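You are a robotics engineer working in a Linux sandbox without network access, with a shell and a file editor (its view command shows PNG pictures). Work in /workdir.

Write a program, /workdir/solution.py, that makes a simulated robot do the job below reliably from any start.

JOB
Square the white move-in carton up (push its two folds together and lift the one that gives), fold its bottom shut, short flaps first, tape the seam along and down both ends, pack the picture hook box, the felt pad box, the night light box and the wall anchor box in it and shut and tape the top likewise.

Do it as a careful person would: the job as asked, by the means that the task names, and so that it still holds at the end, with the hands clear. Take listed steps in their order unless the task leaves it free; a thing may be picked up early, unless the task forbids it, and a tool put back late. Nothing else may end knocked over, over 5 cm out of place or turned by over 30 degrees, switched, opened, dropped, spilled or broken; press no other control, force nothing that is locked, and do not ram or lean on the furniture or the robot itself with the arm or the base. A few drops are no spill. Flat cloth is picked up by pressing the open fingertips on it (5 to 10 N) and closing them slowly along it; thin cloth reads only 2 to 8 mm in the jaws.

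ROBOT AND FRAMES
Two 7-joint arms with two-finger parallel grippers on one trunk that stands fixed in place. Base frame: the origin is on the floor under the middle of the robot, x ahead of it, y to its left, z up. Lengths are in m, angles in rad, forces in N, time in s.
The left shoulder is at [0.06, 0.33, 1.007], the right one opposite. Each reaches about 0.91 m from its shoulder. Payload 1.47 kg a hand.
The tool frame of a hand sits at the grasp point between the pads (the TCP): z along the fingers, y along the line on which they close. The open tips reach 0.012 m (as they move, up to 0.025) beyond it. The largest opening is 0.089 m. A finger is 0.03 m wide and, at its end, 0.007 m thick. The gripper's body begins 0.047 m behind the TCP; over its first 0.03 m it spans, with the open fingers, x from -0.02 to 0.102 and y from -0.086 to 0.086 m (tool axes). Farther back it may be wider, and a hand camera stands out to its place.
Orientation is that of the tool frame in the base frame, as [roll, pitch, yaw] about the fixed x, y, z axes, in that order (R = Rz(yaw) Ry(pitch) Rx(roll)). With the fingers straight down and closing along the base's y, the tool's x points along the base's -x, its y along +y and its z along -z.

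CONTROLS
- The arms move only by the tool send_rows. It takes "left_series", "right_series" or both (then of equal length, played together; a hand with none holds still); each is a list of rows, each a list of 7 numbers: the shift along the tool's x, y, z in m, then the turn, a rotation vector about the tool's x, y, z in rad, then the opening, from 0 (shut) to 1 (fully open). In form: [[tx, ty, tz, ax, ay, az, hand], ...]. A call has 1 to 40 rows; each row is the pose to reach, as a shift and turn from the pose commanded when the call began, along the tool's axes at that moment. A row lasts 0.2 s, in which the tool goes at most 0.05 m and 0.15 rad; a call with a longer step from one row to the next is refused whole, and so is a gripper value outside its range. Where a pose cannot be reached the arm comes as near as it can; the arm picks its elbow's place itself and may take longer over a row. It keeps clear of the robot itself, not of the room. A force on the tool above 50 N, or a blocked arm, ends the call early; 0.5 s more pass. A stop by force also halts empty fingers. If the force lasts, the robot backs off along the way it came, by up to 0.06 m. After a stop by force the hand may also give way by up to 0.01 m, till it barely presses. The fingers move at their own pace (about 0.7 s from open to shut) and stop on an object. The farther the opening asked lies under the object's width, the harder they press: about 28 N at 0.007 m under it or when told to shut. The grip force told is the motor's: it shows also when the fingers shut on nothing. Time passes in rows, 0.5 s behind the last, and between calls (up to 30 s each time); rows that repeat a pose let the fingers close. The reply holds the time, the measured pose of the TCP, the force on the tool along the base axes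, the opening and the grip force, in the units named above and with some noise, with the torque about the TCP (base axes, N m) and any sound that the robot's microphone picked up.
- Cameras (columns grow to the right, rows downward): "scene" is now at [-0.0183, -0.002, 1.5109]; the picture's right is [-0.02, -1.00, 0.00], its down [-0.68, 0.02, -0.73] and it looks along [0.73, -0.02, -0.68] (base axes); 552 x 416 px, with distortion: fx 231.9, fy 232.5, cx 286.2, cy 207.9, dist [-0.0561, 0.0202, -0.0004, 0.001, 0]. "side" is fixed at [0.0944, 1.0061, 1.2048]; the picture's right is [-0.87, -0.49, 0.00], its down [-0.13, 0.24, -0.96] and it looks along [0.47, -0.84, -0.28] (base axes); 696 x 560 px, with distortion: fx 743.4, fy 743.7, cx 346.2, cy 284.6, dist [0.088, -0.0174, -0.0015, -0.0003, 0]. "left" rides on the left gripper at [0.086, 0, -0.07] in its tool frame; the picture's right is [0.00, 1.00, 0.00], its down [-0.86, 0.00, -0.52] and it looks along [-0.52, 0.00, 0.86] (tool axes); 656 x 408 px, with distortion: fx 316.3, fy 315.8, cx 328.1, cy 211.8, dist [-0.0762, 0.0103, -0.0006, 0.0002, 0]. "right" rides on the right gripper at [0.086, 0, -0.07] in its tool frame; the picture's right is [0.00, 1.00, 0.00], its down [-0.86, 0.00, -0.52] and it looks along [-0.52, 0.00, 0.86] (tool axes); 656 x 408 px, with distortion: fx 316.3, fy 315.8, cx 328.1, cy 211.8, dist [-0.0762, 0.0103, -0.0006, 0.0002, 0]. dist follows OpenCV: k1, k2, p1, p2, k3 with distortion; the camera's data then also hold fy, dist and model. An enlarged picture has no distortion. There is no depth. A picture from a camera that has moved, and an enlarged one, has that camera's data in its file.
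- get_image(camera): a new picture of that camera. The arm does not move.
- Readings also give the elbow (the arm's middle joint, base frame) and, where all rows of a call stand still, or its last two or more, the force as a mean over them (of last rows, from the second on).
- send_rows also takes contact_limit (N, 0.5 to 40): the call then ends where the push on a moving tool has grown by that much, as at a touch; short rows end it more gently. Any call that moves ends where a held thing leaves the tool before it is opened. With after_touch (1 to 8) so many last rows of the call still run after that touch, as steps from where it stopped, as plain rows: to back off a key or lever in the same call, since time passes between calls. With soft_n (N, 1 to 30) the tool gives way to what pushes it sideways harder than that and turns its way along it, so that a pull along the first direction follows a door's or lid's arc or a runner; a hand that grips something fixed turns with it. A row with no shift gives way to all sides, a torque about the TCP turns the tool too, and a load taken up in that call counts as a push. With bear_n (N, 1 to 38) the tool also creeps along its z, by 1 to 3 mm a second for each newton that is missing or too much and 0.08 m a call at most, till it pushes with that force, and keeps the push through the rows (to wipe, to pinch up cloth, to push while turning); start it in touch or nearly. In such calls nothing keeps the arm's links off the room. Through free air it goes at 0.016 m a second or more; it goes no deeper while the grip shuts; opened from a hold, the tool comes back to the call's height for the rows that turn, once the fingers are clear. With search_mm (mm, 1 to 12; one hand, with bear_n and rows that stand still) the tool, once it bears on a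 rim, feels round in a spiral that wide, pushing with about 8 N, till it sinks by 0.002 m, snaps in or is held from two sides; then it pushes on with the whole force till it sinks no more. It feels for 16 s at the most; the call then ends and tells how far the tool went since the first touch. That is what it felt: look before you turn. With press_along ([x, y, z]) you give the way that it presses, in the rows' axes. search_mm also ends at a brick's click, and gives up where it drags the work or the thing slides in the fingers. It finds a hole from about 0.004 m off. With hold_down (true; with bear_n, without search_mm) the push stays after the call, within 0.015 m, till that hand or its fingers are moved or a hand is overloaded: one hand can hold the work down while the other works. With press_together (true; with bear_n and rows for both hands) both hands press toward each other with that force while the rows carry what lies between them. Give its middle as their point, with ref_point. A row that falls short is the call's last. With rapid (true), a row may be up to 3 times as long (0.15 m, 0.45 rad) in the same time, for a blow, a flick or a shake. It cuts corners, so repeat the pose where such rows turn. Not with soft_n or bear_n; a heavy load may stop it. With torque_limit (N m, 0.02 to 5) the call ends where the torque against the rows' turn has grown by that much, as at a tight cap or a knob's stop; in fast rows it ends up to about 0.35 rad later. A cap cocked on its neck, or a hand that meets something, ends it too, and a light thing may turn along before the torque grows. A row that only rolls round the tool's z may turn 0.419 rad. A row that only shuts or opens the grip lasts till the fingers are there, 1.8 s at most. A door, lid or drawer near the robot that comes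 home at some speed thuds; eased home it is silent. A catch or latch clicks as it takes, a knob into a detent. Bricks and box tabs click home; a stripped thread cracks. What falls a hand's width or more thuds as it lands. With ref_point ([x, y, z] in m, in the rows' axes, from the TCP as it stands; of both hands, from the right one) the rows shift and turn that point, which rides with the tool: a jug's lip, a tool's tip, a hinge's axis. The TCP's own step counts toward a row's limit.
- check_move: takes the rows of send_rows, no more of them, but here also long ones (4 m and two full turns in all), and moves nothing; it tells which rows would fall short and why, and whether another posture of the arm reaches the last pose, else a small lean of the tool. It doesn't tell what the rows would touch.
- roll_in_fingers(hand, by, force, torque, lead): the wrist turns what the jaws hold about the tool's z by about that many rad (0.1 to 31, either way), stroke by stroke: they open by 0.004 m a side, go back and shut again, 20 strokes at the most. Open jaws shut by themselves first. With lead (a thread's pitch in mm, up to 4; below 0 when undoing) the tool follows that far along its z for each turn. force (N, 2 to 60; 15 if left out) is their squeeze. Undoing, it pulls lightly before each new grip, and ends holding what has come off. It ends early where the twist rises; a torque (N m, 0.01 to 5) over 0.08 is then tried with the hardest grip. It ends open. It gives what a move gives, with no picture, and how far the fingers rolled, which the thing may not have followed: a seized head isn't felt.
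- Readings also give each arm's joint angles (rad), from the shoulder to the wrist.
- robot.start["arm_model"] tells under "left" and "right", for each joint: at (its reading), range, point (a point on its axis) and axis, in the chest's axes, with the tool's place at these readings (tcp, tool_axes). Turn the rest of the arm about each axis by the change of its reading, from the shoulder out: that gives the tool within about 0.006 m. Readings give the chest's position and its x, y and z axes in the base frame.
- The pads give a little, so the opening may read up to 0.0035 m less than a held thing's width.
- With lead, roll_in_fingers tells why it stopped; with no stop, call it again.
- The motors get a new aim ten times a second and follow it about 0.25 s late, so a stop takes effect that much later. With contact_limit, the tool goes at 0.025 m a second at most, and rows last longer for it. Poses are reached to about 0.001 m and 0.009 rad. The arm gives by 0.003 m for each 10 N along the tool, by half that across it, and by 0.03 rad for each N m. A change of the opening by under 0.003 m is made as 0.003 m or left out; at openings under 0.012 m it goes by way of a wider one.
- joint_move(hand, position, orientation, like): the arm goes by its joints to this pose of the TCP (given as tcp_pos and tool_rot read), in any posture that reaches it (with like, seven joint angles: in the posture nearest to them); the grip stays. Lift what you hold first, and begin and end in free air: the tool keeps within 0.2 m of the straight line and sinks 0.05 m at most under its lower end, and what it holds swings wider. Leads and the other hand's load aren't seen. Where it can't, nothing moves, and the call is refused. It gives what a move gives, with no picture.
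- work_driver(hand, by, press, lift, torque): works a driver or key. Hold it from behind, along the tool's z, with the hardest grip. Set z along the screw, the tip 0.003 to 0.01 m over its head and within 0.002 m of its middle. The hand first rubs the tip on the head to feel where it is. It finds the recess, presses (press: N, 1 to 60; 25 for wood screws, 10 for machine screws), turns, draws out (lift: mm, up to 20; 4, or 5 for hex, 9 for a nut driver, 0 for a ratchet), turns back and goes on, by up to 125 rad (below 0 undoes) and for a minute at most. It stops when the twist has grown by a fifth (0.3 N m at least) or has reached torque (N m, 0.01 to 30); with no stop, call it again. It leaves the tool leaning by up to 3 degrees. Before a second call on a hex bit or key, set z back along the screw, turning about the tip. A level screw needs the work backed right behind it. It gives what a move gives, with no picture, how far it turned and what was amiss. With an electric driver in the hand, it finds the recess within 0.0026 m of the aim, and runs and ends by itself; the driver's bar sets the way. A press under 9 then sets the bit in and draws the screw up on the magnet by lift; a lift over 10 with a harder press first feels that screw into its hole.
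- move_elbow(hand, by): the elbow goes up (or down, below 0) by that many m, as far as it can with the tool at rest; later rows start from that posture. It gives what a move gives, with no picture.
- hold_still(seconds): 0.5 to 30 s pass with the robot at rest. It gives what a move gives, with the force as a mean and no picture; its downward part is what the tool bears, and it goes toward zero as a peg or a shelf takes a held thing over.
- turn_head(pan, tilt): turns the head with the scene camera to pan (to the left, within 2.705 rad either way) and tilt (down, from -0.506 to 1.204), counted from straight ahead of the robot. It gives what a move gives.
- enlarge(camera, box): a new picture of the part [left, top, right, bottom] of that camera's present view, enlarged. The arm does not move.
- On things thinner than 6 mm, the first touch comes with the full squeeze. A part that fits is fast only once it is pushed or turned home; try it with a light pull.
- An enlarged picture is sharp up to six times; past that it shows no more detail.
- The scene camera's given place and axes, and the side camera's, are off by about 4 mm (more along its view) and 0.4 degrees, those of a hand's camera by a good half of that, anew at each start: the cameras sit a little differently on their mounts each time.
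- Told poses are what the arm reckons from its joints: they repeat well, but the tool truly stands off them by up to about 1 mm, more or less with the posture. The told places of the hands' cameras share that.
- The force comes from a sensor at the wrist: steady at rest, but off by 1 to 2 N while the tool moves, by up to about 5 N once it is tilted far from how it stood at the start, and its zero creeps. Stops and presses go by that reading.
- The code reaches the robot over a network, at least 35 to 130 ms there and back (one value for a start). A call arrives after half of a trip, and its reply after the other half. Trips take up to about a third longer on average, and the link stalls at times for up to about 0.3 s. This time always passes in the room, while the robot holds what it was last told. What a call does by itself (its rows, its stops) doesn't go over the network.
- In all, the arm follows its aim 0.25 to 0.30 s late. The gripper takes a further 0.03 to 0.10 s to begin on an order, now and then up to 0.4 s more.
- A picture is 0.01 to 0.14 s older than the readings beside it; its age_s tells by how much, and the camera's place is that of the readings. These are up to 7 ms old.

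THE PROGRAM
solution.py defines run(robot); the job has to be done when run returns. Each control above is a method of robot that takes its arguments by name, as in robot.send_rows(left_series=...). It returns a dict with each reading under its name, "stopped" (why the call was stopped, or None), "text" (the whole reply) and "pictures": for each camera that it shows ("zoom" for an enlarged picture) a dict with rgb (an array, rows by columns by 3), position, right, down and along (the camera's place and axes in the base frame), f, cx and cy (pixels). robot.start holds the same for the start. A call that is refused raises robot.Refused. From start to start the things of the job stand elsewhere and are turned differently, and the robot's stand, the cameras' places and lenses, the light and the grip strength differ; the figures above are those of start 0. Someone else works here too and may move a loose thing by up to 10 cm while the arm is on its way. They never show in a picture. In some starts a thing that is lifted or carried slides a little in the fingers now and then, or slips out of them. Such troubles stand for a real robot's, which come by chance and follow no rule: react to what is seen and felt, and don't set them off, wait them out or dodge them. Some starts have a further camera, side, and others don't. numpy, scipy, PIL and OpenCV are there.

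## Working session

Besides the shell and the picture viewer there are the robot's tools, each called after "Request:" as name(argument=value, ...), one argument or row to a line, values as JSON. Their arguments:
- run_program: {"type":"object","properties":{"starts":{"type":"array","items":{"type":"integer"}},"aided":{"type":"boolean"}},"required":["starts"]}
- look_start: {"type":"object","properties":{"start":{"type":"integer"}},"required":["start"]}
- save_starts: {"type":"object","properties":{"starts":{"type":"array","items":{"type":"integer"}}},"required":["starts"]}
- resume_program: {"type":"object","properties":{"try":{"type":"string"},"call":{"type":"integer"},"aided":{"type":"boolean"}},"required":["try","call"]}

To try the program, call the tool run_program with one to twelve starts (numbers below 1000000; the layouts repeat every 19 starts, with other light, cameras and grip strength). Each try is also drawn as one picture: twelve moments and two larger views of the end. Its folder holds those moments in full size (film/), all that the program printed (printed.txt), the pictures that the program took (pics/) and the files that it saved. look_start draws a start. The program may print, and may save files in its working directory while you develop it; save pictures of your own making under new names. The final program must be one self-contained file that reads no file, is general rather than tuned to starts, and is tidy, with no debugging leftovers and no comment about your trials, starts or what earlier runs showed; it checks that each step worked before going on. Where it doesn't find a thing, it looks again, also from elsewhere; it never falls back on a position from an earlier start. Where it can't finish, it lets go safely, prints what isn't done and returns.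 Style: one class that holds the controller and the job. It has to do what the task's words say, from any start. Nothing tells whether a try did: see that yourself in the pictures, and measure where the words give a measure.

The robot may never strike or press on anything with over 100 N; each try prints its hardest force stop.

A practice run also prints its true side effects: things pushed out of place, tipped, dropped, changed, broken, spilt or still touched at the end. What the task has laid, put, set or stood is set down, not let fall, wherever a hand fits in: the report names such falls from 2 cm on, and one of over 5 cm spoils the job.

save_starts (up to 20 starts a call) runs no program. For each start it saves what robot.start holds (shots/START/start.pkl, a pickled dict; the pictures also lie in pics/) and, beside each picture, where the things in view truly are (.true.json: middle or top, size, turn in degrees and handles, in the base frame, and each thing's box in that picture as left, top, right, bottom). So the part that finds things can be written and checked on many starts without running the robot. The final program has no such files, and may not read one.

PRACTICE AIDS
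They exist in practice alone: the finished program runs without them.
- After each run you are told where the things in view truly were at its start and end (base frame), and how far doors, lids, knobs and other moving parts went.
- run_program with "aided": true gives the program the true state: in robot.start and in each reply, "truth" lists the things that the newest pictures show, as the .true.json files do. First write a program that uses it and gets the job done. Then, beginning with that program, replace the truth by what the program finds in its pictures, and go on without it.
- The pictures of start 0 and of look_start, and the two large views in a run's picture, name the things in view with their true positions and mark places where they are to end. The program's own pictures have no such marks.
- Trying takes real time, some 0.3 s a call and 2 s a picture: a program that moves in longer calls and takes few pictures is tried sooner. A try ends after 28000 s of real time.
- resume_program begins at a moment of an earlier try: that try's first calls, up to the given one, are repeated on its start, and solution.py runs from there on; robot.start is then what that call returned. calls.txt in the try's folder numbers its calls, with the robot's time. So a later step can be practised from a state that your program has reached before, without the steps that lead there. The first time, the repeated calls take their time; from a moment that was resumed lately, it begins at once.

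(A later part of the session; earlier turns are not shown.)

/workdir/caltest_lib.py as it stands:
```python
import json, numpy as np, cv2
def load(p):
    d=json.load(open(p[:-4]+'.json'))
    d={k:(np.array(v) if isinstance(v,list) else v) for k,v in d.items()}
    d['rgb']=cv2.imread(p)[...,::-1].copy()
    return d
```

```bash
cd /workdir; cat src/b_ctrl.py src/c_see.py
```

```text
class CartonJob:
    """The two arms, the cameras and the steps of the job."""

    def __init__(self, robot):
        self.robot = robot
        self.reply = robot.start
        self.aim = {hand: self.pose(hand) for hand in HANDS}
        self.zero = {hand: np.zeros(3) for hand in HANDS}
        self.held = {hand: None for hand in HANDS}
        self.sounds = ""
        self.sight_error, self.sightings = np.zeros(6), []
        self.overview = self.clearance = self.table_edge = None
        self.carton = self.shape = self.flaps = self.bottom_near = self.taping_spot = None
        self.gun = self.gun_home = self.first_slip = None
        self.middle, self.top_folded = ON_FLAPS, False
        self.gun_hold = self.first_hold = self.box_grip = self.last_box = None

    # Moving the arms

    def call(self, control, **arguments):
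        reply = getattr(self.robot, control)(**arguments)
        if "left_tcp_pos" in reply:
            self.reply = reply
        self.sounds += " ".join(line for line in reply["text"].splitlines() if line.startswith("heard"))
        return reply

    def pose(self, hand):
        axes = Rotation.from_euler("xyz", self.reply[f"{hand}_tool_rot"]).as_matrix()
        return Pose(np.array(self.reply[f"{hand}_tcp_pos"]), axes, self.reply[f"{hand}_width"])

    def tare(self, *hands):
        for hand in hands:
            self.zero[hand] = np.array(self.reply[f"{hand}_ft_force"])

    def force(self, hand):
        """The force that the hand exerts, counted from its last taring."""
        return self.zero[hand] - self.reply[f"{hand}_ft_force"]

    def wait(self, seconds):
        self.call("hold_still", seconds=seconds)

    def rows(self, paths, speed, turn):
        """Cut the hands' paths into rows that are played together."""
        rows, last = [], {hand: self.aim[hand] for hand in paths}
        for poses in zip(*paths.values()):
            goal = {hand: pose._replace(gap=last[hand].gap) if pose.gap is None else pose
                    for hand, pose in zip(paths, poses)}
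            turns = {hand: turn_between(last[hand].axes, goal[hand].axes) for hand in paths}
            count = math.ceil(max(max(np.linalg.norm(goal[hand].at - last[hand].at) / speed,
                                      np.linalg.norm(turns[hand]) / turn, 1.0) for hand in paths))
            for share in np.arange(1, count + 1) / count:
                rows.append({hand: Pose(last[hand].at + (goal[hand].at - last[hand].at) * share,
                                        last[hand].axes @ Rotation.from_rotvec(turns[hand] * share).as_matrix(),
                                        goal[hand].gap) for hand in paths})
            last = goal
        return rows

    def send(self, rows, **options):
        """One call of send_rows; returns why it ended early, if it did."""
        series = {}
        for hand in rows[0]:
            start = self.aim[hand]
            series[f"{hand}_series"] = [
                [*map(float, start.axes.T @ (row[hand].at - start.at)),
                 *map(float, turn_between(start.axes, row[hand].axes)),
                 float(np.clip(row[hand].gap / OPEN, 0.0, 1.0))] for row in rows]
        reply = self.call("send_rows", **series, **options)
        self.aim.update(rows[-1])
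        reason = reply["stopped"] or next((line for line in reply["text"].splitlines() if "out of reach" in line), None)
        if reason:
            for hand in HANDS if reply["stopped"] else rows[0]:
                self.aim[hand] = self.pose(hand)._replace(gap=self.aim[hand].gap)
        for hand in HANDS:
            self.check_grip(hand)
        return reason

    def check_grip(self, hand):
        """See that a hand still has what it holds; where the grip has gone slack, the fingers get time to catch it."""
        def slack():
            return self.pose(hand).gap < 0.005 or self.reply[f"{hand}_finger_force"] < 2.0

        thing = self.held[hand]
        if thing and slack():
            self.wait(2)
            if slack():
                self.held[hand] = None
            raise Trouble(f"the {thing.name} has slipped in the {hand} hand")

    def move(self, paths, speed=FAST, turn=0.12):
        """Take each hand of paths through its poses, all in step."""
        rows, shortfalls = self.rows(paths, speed, turn), 0
        while rows:
            batch = rows[:min(40, int(2.8 / turn))]
            reason = self.send(batch)
            if not reason:
                rows = rows[len(batch):]
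                continue
            done = int(re.search(r"row (\d+)", reason + " row 1").group(1))
            if "out of reach" in reason:
                shortfalls += 1
                if shortfalls > 8 or any(np.linalg.norm(self.aim[hand].at - goal.at) > 0.012
                                         or np.linalg.norm(turn_between(self.aim[hand].axes, goal.axes)) > 0.06
                                         for hand, goal in batch[done - 1].items()):
                    raise OutOfReach(reason)
            elif "left the tool" in reason:
                done = min(done, len(rows) - 1)
            else:
                raise Trouble(reason)
            rows = self.rows({hand: [row[hand] for row in rows[done:]] for hand in paths}, speed * 1.01, turn * 1.01)

    def go(self, hand, *poses, speed=FAST, turn=0.12):
        self.move({hand: poses}, speed, turn)

    def nudge(self, hand, by, speed=EASY):
        self.go(hand, shifted(self.aim[hand], by), speed=speed)

    def grip(self, hand, gap):
        """Open or shut the jaws where they are; returns the opening reached."""
        self.go(hand, self.aim[hand]._replace(gap=gap))
        return self.pose(hand).gap

    def touch(self, hand, by, newtons=2.0):
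        """Move until the hand meets something; returns whether it did."""
        rows = self.rows({hand: [shifted(self.aim[hand], by)]}, 0.002, 0.1)[:40]
        return bool(self.send(rows, contact_limit=newtons))

    def press(self, hand, direction, newtons, limit, give=0.0008, excess=0.2):
        """Push on by short steps, which leave the other hand's hold alone; returns whether the force is reached."""
        gone = step = 0.0
        for _ in range(20):
            missing = newtons - self.force(hand) @ direction
            if -excess < missing / newtons < 0.2:
                return True
            if missing * step < 0:
                give /= 2
            step = float(np.clip(missing * give, -0.006, 0.006))
            gone += step
            if gone > limit:
                break
            self.nudge(hand, direction * step, SLOW)
        return False

    def hold_down(self, hand, newtons, give=0.0008, limit=0.022):
        if not self.press(hand, -UP, newtons, limit, give):
            raise Trouble(f"the {hand} hand finds nothing firm to press on")

    def way(self, hand, goal, height):
        """A way through free air, no lower than height, that keeps the wrist within its turn."""
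        start = self.aim[hand]
        (swing, twist), (goal_swing, goal_twist) = swing_twist(start.axes), swing_twist(goal.axes)
        wound = bearing(start.at - SHOULDERS[hand]) + SIDES[hand] * math.degrees(self.reply[f"{hand}_joint angles"][6])
        twist = wound + wrap(twist - wound)
        goal_twist = LEAST_TWIST[hand] + (goal_twist - LEAST_TWIST[hand]) % 360
        begin, end = (pose.at + UP * max(0.0, height - pose.at[2]) for pose in (start, goal))
        poses = [within_reach(hand, Pose(begin + (end - begin) * share,
                                         from_swing_twist(swing + (goal_swing - swing) * share,
                                                          twist + (goal_twist - twist) * share), goal.gap))
                 for share in np.linspace(0, 1, 7)]
        return [poses[0]._replace(gap=start.gap)] + poses[1:] + [within_reach(hand, goal)]

    def travel(self, goals, height):
        """Take hands through free air to their goals; an arm that gets stuck goes by its joints."""
        try:
            self.move({hand: self.way(hand, goal, height) for hand, goal in goals.items()})
        except OutOfReach:
            for hand, goal in goals.items():
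                self.swing(hand, self.way(hand, goal, height)[-2])
                self.go(hand, *self.way(hand, goal, height)[-2:])
        for hand in goals:      # A row that falls short under load leaves the robot with another aim than is noted.
            if not self.held[hand] and np.linalg.norm(self.pose(hand).at - self.aim[hand].at) > 0.003:
                goal, self.aim[hand] = self.aim[hand], self.pose(hand)._replace(gap=self.aim[hand].gap)
                self.go(hand, goal)

    def swing(self, hand, pose):
        """Go to a pose by the joints, into the posture with the elbow up and the wrist unwound."""
        azimuth = bearing(pose.at - SHOULDERS[hand])
        twist = wrap(swing_twist(pose.axes)[1] - azimuth)
        like = [-SIDES[hand] * math.radians(azimuth), 0.1, 0.0, 1.7, 0.0, 1.4, SIDES[hand] * math.radians(twist)]
        try:
            self.call("joint_move", hand=hand, position=pose.at.tolist(), like=like,
                      orientation=Rotation.from_matrix(pose.axes).as_euler("xyz").tolist())
        except self.robot.Refused as refusal:
            raise OutOfReach(f"the {hand} arm finds no way: {refusal}") from refusal
        self.aim[hand] = self.pose(hand)._replace(gap=self.aim[hand].gap)

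    def parked(self, hand):
        return np.linalg.norm(self.aim[hand].at - PARKED[hand]) < 0.01

    def park(self, *hands, height=1.06):
        """Take hands out of the view, and undo the twist that the arms gather on their ways."""
        goals = {hand: Pose(PARKED[hand], frame(-UP, AHEAD)) for hand in hands if not self.parked(hand)}
        if goals:
            self.travel(goals, height)
        for hand, goal in goals.items():
            if max(abs(self.reply[f"{hand}_joint angles"][joint]) for joint in (2, 4)) > 0.35:
                with contextlib.suppress(OutOfReach):
                    self.swing(hand, goal)

    # Looking

    def picture(self, control, **arguments):
        picture = dict(next(iter(self.call(control, **arguments)["pictures"].values())))
        return corrected(picture, self.sight_error) if arguments["camera"] == "scene" else picture

    def correct_sight(self, seen, true):
        """Correct the scene camera by a point that it has seen and a hand camera has measured from nearby."""
        def misfit(error):
            camera = corrected(self.overview, error - self.sight_error)
            misses = [(project(camera, spot) - pixel) / 0.35 for pixel, spot in self.sightings]
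            return np.hstack([*misses, error / SIGHT_DOUBT])

        self.sightings.append((project(self.overview, seen), true))
        error = least_squares(misfit, self.sight_error).x
        self.overview, self.sight_error = corrected(self.overview, error - self.sight_error), error

    def look_around(self):
        self.overview = self.picture("get_image", camera="scene")
        return self.overview

    def look_at(self, spot, radius):
        """An enlarged picture of the scene camera."""
        rows, columns = self.overview["rgb"].shape[:2]
        half = self.overview["f"] * radius / ((spot - self.overview["position"]) @ self.overview["along"])
        half = np.minimum([half, half * rows / columns], [columns / 2, rows / 2])
        middle = np.clip(project(self.overview, spot), half, [columns, rows] - half)
        return self.picture("enlarge", camera="scene", box=[int(v) for v in (*(middle - half), *(middle + half))])

    def views(self, hand, spot):
        """Pictures of the table: from the head, first round this spot, and then from a hand held over it."""
        yield self.look_at(spot, 0.4)
        self.park(*HANDS)
        yield self.look_around()
        for half in (LEFT_HALF, RIGHT_HALF):
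            yield self.look_at(half, 0.45)
        self.travel({hand: Pose(np.array([0.45, spot[1], 1.1]), leaning(-AHEAD, 45, AHEAD), OPEN)}, 1.06)
        picture = self.picture("get_image", camera=hand)
        self.park(hand)
        yield picture

    def find_flat(self):
        """The flat carton; its yaw points from the fold that stays down to the fold that lifts."""
        def stencil(along, across):
            outside = np.maximum(abs(along) - FLAT[0] / 2, abs(across) - FLAT[1] / 2)
            return outside < 0, (outside >= 0) & (outside < 0.02)

        for view in self.views("right", (LEFT_HALF + 2 * RIGHT_HALF) / 3):
            masks = colours(plan_view(view, FLAT_TOP))
            rough, score = best_match([masks["white"], masks["blue"]], stencil, 0.26, range(-180, 0, 4))
            if score < 0.7:
                continue
            picture = self.look_at(point(rough, z=FLAT_TOP), 0.32)
            flat, seen = fit_edges(picture, rectangle(*FLAT, FLAT_TOP), rough, 0.02, 5)
            if seen < 0.6:
                continue
            grey = picture["rgb"].mean(-1).astype(np.float32)
            slots = []
            for side in (-1, 1):
                strip = lattice(side * (LENGTH - WIDTH) / 2 + np.linspace(-0.008, 0.008, 17),
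                                np.r_[-0.115:-0.06:0.005, 0.065:0.12:0.005], FLAT_TOP)
                shade = np.median(sample(grey, project(picture, placed(flat, strip))), axis=1)
                slots.append(shade.min() / shade.max())
            flat = flat if slots[0] < slots[1] else flat._replace(yaw=flat.yaw + 180)
            return fit_edges(picture, FLAT_EDGES, flat, 0.01, 2)[0]
        raise Trouble("the flat carton is not to be seen")

    def fit_flat(self, guess):
        """The flat carton where it should be, or else wherever it has got to."""
        picture = self.look_at(point(guess, z=FLAT_TOP), 0.32)
        flat, seen = fit_edges(picture, FLAT_EDGES, guess, 0.025, 6)
        return flat if seen > 0.6 else self.find_flat()

    def look_at_shape(self, place, shape, margin):
        corners = placed(place, np.vstack(seen_edges(self.overview, place, shape)))
        return self.look_at((corners.min(0) + corners.max(0)) / 2, 0.24 + margin)

    def find_shape(self, shapes):
        """Which of these shapes the carton has, and its place: near the last, or wherever it has got to."""
        fits, guess = [], self.carton
        for shift, turn, handicap in ((0.02, 8, 0.0), (0.12, 24, 0.08)):
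            picture = self.look_at_shape(guess, list(shapes.values())[len(shapes) // 2], shift)
            for name, shape in shapes.items():
                place, seen = fit_edges(picture, seen_edges(picture, guess, shape), guess, shift, turn)
                fits.append((seen - handicap, name, place))
            seen, name, place = max(fits, key=lambda fit: fit[0])
            if seen > 0.8:
                break
        if seen < 0.58:
            raise Trouble("the carton does not stand as it should")
        self.carton, self.shape = place, shapes[name]
        return name

    def glimpse(self, shape, shift, turn):
        """The place of the carton while the hands hide a part of it, or None."""
        picture = self.look_at_shape(self.carton, shape, 0.75 * shift)
        place, seen = fit_edges(picture, seen_edges(picture, self.carton, shape), self.carton, shift, turn)
        return place if seen > 0.4 else None

    def stays_put(self):
        place = self.glimpse(self.shape, 0.11, 0)
        return place is not None and apart(place, self.carton) < 0.006

    def find_tube(self):
        """Look at the carton on its side; returns how far its end walls are raised."""
        return self.find_shape({angle: tube(angle) for angle in (2, 15, 30, 45, 60, 72, 82, 90, 98, 106)})

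    def find_carton(self, middle, *flaps, shears=(SHEAR,)):
        """Look where the standing carton is now; its upper flaps stand at one of these sets of angles."""
        self.flaps, _ = self.find_shape({(angles, shear): standing(middle, angles, shear)
                                         for angles in flaps for shear in shears})
        return self.carton

    def find_open_tube(self):
        return self.find_carton(ON_FLAPS, ALL_UP, shears=range(-12, 13, 4))

    def find_box(self, box):
        """A box by the colours of its lid, wherever it lies outside the carton."""
        def stencil(along, across):
            outside = np.maximum(abs(along) - box.length / 2, abs(across) - box.width / 2)
            stripe = across > 0.27 * box.width
            return (outside < 0) & ~stripe, (outside < 0) & stripe, (outside > 0.004) & (outside < 0.016)

        def match(picture):
            masks = colours(plan_view(picture, BOARD + box.height))
            along, across = local(self.carton, MAP)
            label = masks[box.label] & ((abs(along) > LENGTH / 2) | (abs(across) > WIDTH / 2))
            return best_match([label, masks[box.stripe], ~label], stencil, 0.07, range(-180, 180, 6))

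        for view in self.views("left", LEFT_HALF):
            rough, score = match(view)
            if score > 0.35:
                picture = self.look_at(point(rough, z=BOARD + box.height), 0.15)
                rough, score = match(picture)
                place, seen = max((self.fit_box(picture, box, rough._replace(yaw=rough.yaw + turn), 0.026)
                                   for turn in (0, 90)), key=lambda fit: fit[1])
                if score > 0.5 and seen > 0.7:
                    return place
        raise Trouble(f"the {box.name} is not to be seen")

    @staticmethod
    def fit_box(picture, box, guess, shift):
        shapes = [block(box.length, box.width, box.height, foot) for foot in (BOARD, TABLE)]
        return max((fit_edges(picture, seen_edges(picture, guess, shape), guess, shift, 12) for shape in shapes),
                   key=lambda fit: fit[1])

    def find_gun(self):
        """The middle of the gun's roll, and the way that its tip points."""
        def stencil(along, across):
            radius = np.hypot(along, across)
            handle = (abs(along + 0.125) < 0.055) & (abs(across - GUN_GRIP[1]) < 0.012)
            return radius < 0.03, (radius > 0.038) & (radius < 0.052), handle

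        for view in self.views("right", RIGHT_HALF):
            masks = colours(plan_view(view, TABLE + 0.05))
            rough, score = best_match([masks["red"], masks["orange"], masks["red"]], stencil, 0.2, range(-180, 180, 6))
            gun = self.fit_gun(rough) if score > 0.6 else None
            if gun:
                return gun
        raise Trouble("the tape gun is not to be seen")

    def find_fallen_gun(self):
        """How the gun rests and where, whichever side it has fallen on."""
        for view in self.views("right", RIGHT_HALF):
            score, _, rough = match_gun(view, Place(0.7, -0.42, 0.0), 0.35, 180, 0.014)
            if score > 0.35:
                picture = self.look_at(point(rough, -0.04, z=TABLE + 0.04), 0.22)
                score, rest, place = max((match_gun(picture, rough._replace(yaw=rough.yaw + turn), 0.04, 12, 0.004)
                                          for turn in (-20, 0, 20)), key=lambda match: match[0])
                if score > 0.55:
                    return rest, place
        raise Trouble("the tape gun is not to be seen")

    def fit_gun(self, guess):
        gun, seen = fit_edges(self.look_at(point(guess, -0.05, z=TABLE + 0.04), 0.2), GUN_EDGES, guess, 0.015, 8)
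        return gun if seen > 0.55 else None

    def find_slip(self):
        """How the held gun lies between the pads, by the dark groove round its hub in the hand camera's picture."""
        def misfit(slip):
            to_gun = joined(slipped(self.first_hold, *slip), inverse(self.pose("right")))
            eye, ways = to_gun.at + to_gun.axes @ picture["position"], lines @ to_gun.axes.T
            return np.linalg.norm(eye[:2] + ways[:, :2] * (ROLL_TOP - eye[2]) / ways[:, 2:], axis=1) - HUB_RADIUS

        picture = self.picture("get_image", camera="right")
        shade = np.log(cv2.blur(np.float32(picture["rgb"][..., 1]), (5, 5)) + 8)
        grooves = cv2.morphologyEx(shade, cv2.MORPH_BLACKHAT, np.ones((21, 21), np.uint8))
        gun = joined(self.pose("right"), inverse(self.gun_hold))
        spokes = project(picture, gun.at + HUB_SPOKES @ gun.axes.T)
        depths = sample(grooves, spokes, cv2.BORDER_CONSTANT)
        rim = spokes[np.arange(len(spokes)), depths.argmax(1)][depths.max(1) > 0.2]
        if len(rim) > 30:
            lines = sight_lines(picture, rim)
            fit = least_squares(misfit, np.zeros(3), loss="soft_l1", f_scale=0.0003)
            if np.mean(abs(fit.fun) < 0.001) > 0.6 and abs(fit.x[2]) < 0.008:
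                return fit.x[:2]
        raise Trouble("the tape gun hangs askew in the hand")

    def check_hold(self):
        """Allow for how far the gun has slid and turned between the pads; returns whether that is little."""
        slip = self.find_slip() - self.first_slip
        self.gun_hold = slipped(self.first_hold, *slip)
        return abs(slip[0]) < 0.012 and abs(slip[1]) < 0.15

    def map_table(self, flat=None):
        """Chart the table's front edge and how far each spot lies from anything but the flat carton."""
        view = plan_view(self.look_around(), TABLE)
        masks = colours(view)
        bare = masks["blue"] & ~masks["azure"]
        if flat:
            light = np.where(bare, view[..., 2], 0)[:, abs(MAP[0, :, 1] + 0.15) < 0.4]
            rows = np.percentile(light, 70, axis=1)
            self.table_edge = MAP[np.argmax(rows > 0.75 * np.median(light[light > 0])), 0, 0]
            along, across = local(flat, MAP)
            bare |= (abs(along) < FLAT[0] / 2 + 0.014) & (abs(across) < FLAT[1] / 2 + 0.014)
        taken = ~bare & (MAP[..., 0] > self.table_edge + 0.015)
        taken = cv2.morphologyEx(np.uint8(taken), cv2.MORPH_OPEN, np.ones((8, 8), np.uint8))
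        along, across = local(self.gun, MAP)
        taken[np.hypot(along, across) < 0.056] = 1
        taken[(along > -0.19) & (along < 0.12) & (abs(across - GUN_GRIP[1]) < 0.015)] = 1
        self.clearance = MAP_CELL * (cv2.distanceTransform(1 - taken, cv2.DIST_L2, 5)
                                     - cv2.distanceTransform(taken, cv2.DIST_L2, 5))

    def room(self, points):
        """How far the nearest of each set of points stays from other things."""
        return sample(self.clearance, ((points[..., :2] - MAP_CORNER) / MAP_CELL)[..., ::-1]).min(-1)

    def best_spot(self, wish, yaws, zones, foot, poses, swept=None, butt=None):
        """The place near wish with room in its zones, the table under its foot and its poses in reach.

        The points of swept need room on the way there, and the point butt keeps off the right shoulder.
        """
        grid = lattice(wish.x % 0.01 + np.arange(0.42, 0.76, 0.01), wish.y + np.arange(-0.25, 0.25, 0.01), 0.0)
        grid, best = grid.reshape(-1, 3), (-np.inf, wish)
        for yaw in yaws:
            origin = Place(0.0, 0.0, yaw)
            margins = [self.room(grid[:, None] + placed(origin, zones)),
                       grid[:, 0] + placed(origin, foot)[:, 0].min() - self.table_edge]
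            margins += [spare_reach(hand, shifted(pose, grid)) for hand, pose in poses(origin)]
            for share in (0.25, 0.5, 0.75) if swept is not None else ():
                passing = grid[:, None] * share + placed(between(wish, origin, share), swept)
                margins.append(self.room(passing) + 0.012)
            if butt is not None:
                margins.append(np.linalg.norm(grid + placed(origin, butt) - SHOULDERS["right"], axis=1) - 0.17)
            score = (np.minimum(np.min(margins, axis=0), 0.015) * 30 + np.minimum(margins, 0.03).sum(0)
                     - np.linalg.norm(grid - point(wish), axis=1) - 0.002 * abs(yaw - wish.yaw))
            if score.max() > best[0]:
                best = (score.max(), Place(*grid[score.argmax(), :2], yaw))
        return best[1]
```

```bash
cd /workdir; ls runs/096_start140/pics | tail -20; tail -30 runs/096_start140/log.txt; cat e.py | head -80; cat gt.py
```

```text
195_zoom.json
195_zoom.png
196_zoom.json
196_zoom.png
198_right.json
198_right.png
200_zoom.json
200_zoom.png
201_zoom.json
201_zoom.png
202_scene.json
202_scene.png
203_zoom.json
203_zoom.png
204_zoom.json
204_zoom.png
206_right.json
206_right.png
208_zoom.json
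208_zoom.png
144 R0.380,-0.641,1.080 F-0.2,0.2,-0.1 | 
!! Trouble: the tape gun is not to be seen
  where attempt:1838 fetch_gun:1646 find_fallen_gun:1950 find_fallen_gun:889
=== trouble144 call 144 t=350 carton (0.6230,-0.1465,-15.2) L-0.7,-0.1,-0.0,1.8,-0.0,1.4,-0.8 R-0.7,-0.1,-0.1,1.8,-0.0,1.4,-0.8
  fit 81 (0.6169,-0.5153,0.4) -> (0.6297,-0.5250,2.3) seen 0.00 0.2s
150 R0.450,-0.480,1.100 F0.1,0.0,0.4 | 
152 R0.380,-0.641,1.080 F-0.1,0.1,-0.1 | 
!! Trouble: the tape gun is not to be seen
  where attempt:1838 fetch_gun:1646 find_fallen_gun:1950 find_fallen_gun:889
=== trouble152 call 152 t=366 carton (0.6230,-0.1465,-15.2) L-0.7,-0.1,-0.0,1.8,-0.0,1.4,-0.8 R-0.7,-0.1,-0.1,1.8,-0.0,1.4,-0.8
  fit 82 (0.6169,-0.5153,0.4) -> (0.6274,-0.5280,12.7) seen 0.00 0.2s
158 R0.450,-0.480,1.100 F0.2,0.1,0.5 | 
160 R0.380,-0.641,1.080 F0.0,0.3,0.0 | 
!! Trouble: the tape gun is not to be seen
  where attempt:1838 fetch_gun:1646 find_fallen_gun:1950 find_fallen_gun:889
=== trouble160 call 160 t=384 carton (0.6230,-0.1465,-15.2) L-0.7,-0.1,-0.0,1.8,-0.0,1.4,-0.8 R-0.7,-0.1,-0.0,1.8,0.0,1.4,-0.8
  fit 83 (0.6169,-0.5153,0.4) -> (0.6293,-0.5261,5.2) seen 0.00 0.2s
166 R0.450,-0.480,1.101 F0.1,0.1,0.4 | 
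168 R0.380,-0.641,1.080 F-0.1,0.3,0.0 | 
!! Trouble: the tape gun is not to be seen
  where attempt:1838 fetch_gun:1646 find_fallen_gun:1950 find_fallen_gun:889
=== trouble168 call 168 t=401 carton (0.6230,-0.1465,-15.2) L-0.7,-0.1,-0.0,1.8,-0.0,1.4,-0.8 R-0.7,-0.1,-0.0,1.8,-0.0,1.4,-0.8
  fit 84 (0.6169,-0.5153,0.4) -> (0.6308,-0.5261,5.0) seen 0.00 0.2s
174 R0.450,-0.480,1.101 F0.2,0.0,0.4 | 
176 R0.380,-0.641,1.081 F0.0,0.4,0.1 | 
!! Trouble: the tape gun is not to be seen
  where attempt:1838 fetch_gun:1646 find_fallen_gun:1950 find_fallen_gun:889
=== trouble176 call 176 t=418 carton (0.6230,-0.1465,-15.2) L-0.7,-0.1,-0.0,1.8,-0.0,1.4,-0.8 R-0.7,-0.1,-0.0,1.8,0.0,1.4,-0.8
File "solution.py", line 2053, in drops File "solution.py", line 1838, in attempt File "solution.py", line 1646, in fetch_gun File "solution.py", line 1950, in find_fallen_gun File "solution.py", line 889, in find_fallen_gun <run_path>.Trouble: the tape gun is not to be seen
=== fail call 176 t=418 carton (0.6230,-0.1465,-15.2) L-0.7,-0.1,-0.0,1.8,-0.0,1.4,-0.8 R-0.7,-0.1,-0.0,1.8,0.0,1.4,-0.8
def stepwise(j):
    """dev: cut the wall strokes of lay_tape into 4 mm calls"""
    go=j.go
    def slow(hand,*poses,speed=FAST,turn=0.12):
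        d=poses[0].at-j.aim[hand].at
        if speed==0.006 and len(poses)==1 and abs(d[2])>0.03 and np.hypot(*d[:2])<0.005:
            a=j.aim[hand]
            for s in np.linspace(0,1,int(abs(d[2])/0.004)+1)[1:]:
                go(hand,poses[0]._replace(at=a.at+d*s),speed=speed); g=joined(j.pose('right'),inverse(j.gun_hold)); log('  note depth %.1f'%(1000*(j.middle+HEIGHT/2+CARD/2-(g.at+g.axes@ROLLER)[2])))
        else: go(hand,*poses,speed=speed,turn=turn)
    j.go=slow
def shots(j):
    j.park('right'); j.look_around(); t=j.T['red tape gun']; c=np.array(t['centre']); log('  note gun',t); j.snap(c,0.22)
    j.travel({'right':within_reach('right',Pose(c+[-0.07,0,0.19],leaning(-AHEAD,20,AHEAD),0.06))},1.03); j.picture('get_image',camera='right'); j.park('right')
def lifts(j,n):
    j.carton=Place(0.63,-0.15,-14); j.middle=UPRIGHT
    for k in range(n):
        try:
            j.take_gun(); t0=j.reply['clock']; j.carton=Place(0.6,-0.3,-14)
            w=sum(j.gun_way(j.gun,0.145,0.055),[])
            j.go('right',*w,speed=0.025,turn=0.09); j.check_hold()
            for _ in range(3): j.nudge('right',0.002*UP)
            log('  note lift',k,'t=%.1f'%(j.reply['clock']-t0))
            j.put_gun_back()
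        except Trouble as t:
            log('!!',t,k,'t=%.1f'%(j.reply['clock']-t0),j.held); j.snap(j.pose('right').at,0.3); j.withdraw(); j.look_around(); g=j.T['red tape gun']; log('  note gun',g['centre'],g.get('yaw'),g.get('tilt'))
            if g.get('tilt',0)>20 or abs(g.get('yaw',0))>60: shots(j); return
def boxlifts(j,n):
    j.carton=Place(0.3,-0.5,0)
    for k in range(n):
        box=BOXES[k%4]
        try:
            j.carton=Place(0.62,-0.4,0); hand,turn,pitch=j.take_box(box); t0=j.reply['clock']; up=j.aim[hand]; grip=joined(lying_pose(j.lastbox,BOARD),j.box_hold(box,turn,pitch))._replace(gap=None)
            for _ in range(2):
                j.travel({hand:j.packing(Place(0.6,-0.1,-14),box,0.2,15)},0.99); j.wait(2); j.travel({hand:up},0.99)
            j.go(hand,shifted(grip,0.04*UP)); log('  note lift',k,'t=%.1f'%(j.reply['clock']-t0)); j.set_down(hand,grip); j.nudge(hand,0.1*UP); j.park(hand,height=0.98)
        except Trouble as t:
            log('!!',t,k,'t=%.1f'%(j.reply['clock']-t0),j.held); j.withdraw(); j.look_around(); g=j.T[box.name]; log('  note box',g); j.snap(g['centre'],0.12)
def halfway(j,slide):
    j.take_gun(); low,high=j.gun_way(j.gun_home,-0.17,0.05,72,slide)
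    j.go('right',*low[:3],speed=EASY,turn=0.07); j.held['right']=None; j.grip('right',0.06); j.nudge('right',0.12*UP); j.park('right'); j.look_around()
    log('  note home',P(j.gun_home)); j.attempt(j.fetch_gun); log('  note after',P(j.find_gun()),'home',P(j.gun_home))
def gun_truth(j,tag):
    j.look_around(); g=j.cur.get('red tape gun'); c=j.cur.get('C',{})
    log('  note',tag,g and (g['centre'],g.get('yaw'),g.get('tilt'),g['handles'][0]),'carton',c.get('centre'),c.get('yaw'))
def drops(j,*cases):
    for back,share in cases:
        j.take_gun()
        low,high=j.gun_way(j.gun_home,-0.17,j.middle+HEIGHT/2-TAPE_ENDS[j.middle]-TABLE,72,0.4) if back else j.gun_way(j.gun,0.144,0.055)
        k=int(share); j.go('right',*low,*high[:(k+3 if back else k)],speed=0.025,turn=0.09); j.held['right']=None
        rest=(high[:k+3][::-1][1:]+low[::-1])[:4] if back else high[k:]+[high[-1]]
        try: j.go('right',rest[0],*(p._replace(gap=0.034) for p in rest[1:3] or rest),speed=0.025,turn=0.09)
        except Trouble as t: log('  note',t)
        j.wait(2); j.withdraw(); gun_truth(j,'DROPPED %s'%((back,share),)); j.snap((0.68,-0.38,0.78),0.36); j.save('drop%d'%j.n)
        j.attempt(j.fetch_gun); gun_truth(j,'FETCHED')
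import time, glob
from solution import *
from caltest_lib import *
def draw(p,rest,pl):
    im=np.ascontiguousarray(p['rgb']).copy(); g=joined(lying_pose(pl),resting(*rest))
    for n,sk in GUN_SKIN.items():
        pts=g.at+sk[:,0]@g.axes.T; f=((p['position']-pts)*(sk[:,1]@g.axes.T)).sum(1)>0
        for u in project(p,pts[f]): cv2.circle(im,(int(u[0]),int(u[1])),2,(0,255,0) if n=='red' else (0,0,255),-1)
    return im
if __name__=='__main__':
    out=[]
    for f in ('keep/f140/174_zoom.png','keep/f140/177_zoom.png','keep/f140/179_right.png','keep/f140/175_scene.png','keep/cal/141_zoom.png','keep/f140/155_right.png'):
        p=load(f); t=time.time(); r=match_gun(p,Place(0.7,-0.42,0),0.35,180,0.014); t1=time.time()
        q=max((match_gun(p,r[2]._replace(yaw=r[2].yaw+k),0.04,12,0.004) for k in (-20,0,20)),key=lambda m:m[0])
        print(f,'%.2f'%r[0],r[1],np.round(r[2],3),'|','%.2f'%q[0],q[1],np.round(q[2],3),'%.1fs %.1fs'%(t1-t,time.time()-t1))
        out.append(cv2.resize(draw(p,q[1],q[2]),(552,416)))
    cv2.imwrite('v/a.png',np.vstack([np.hstack(out[:3]),np.hstack(out[3:])])[...,::-1])
    j=CartonJob.__new__(CartonJob); j.gun_home=Place(0.68,-0.58,0); j.carton=Place(0.62,-0.17,-14)
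    for rest in GUN_RESTS:
        print(rest,'roll z %.3f'%(joined(resting(*rest),Pose(ROLLER[2]*UP,np.eye(3))).at[2]-TABLE),[len(j.way_home(rest,gun_clearing(j.gun_home),over_handle(rest,*h))) for h in HANDLE_HOLDS])
        w=j.way_home(rest,gun_clearing(j.gun_home),over_handle(rest,*HANDLE_HOLDS[0])); print('   ',[ (round(p.at[2]-TABLE,3),round(p.at[2]+(HAND_CORNERS@p.axes[2]).min()-TABLE,3),round(float(spare_reach('right',p)),3)) for p in w[-7::2]])
```

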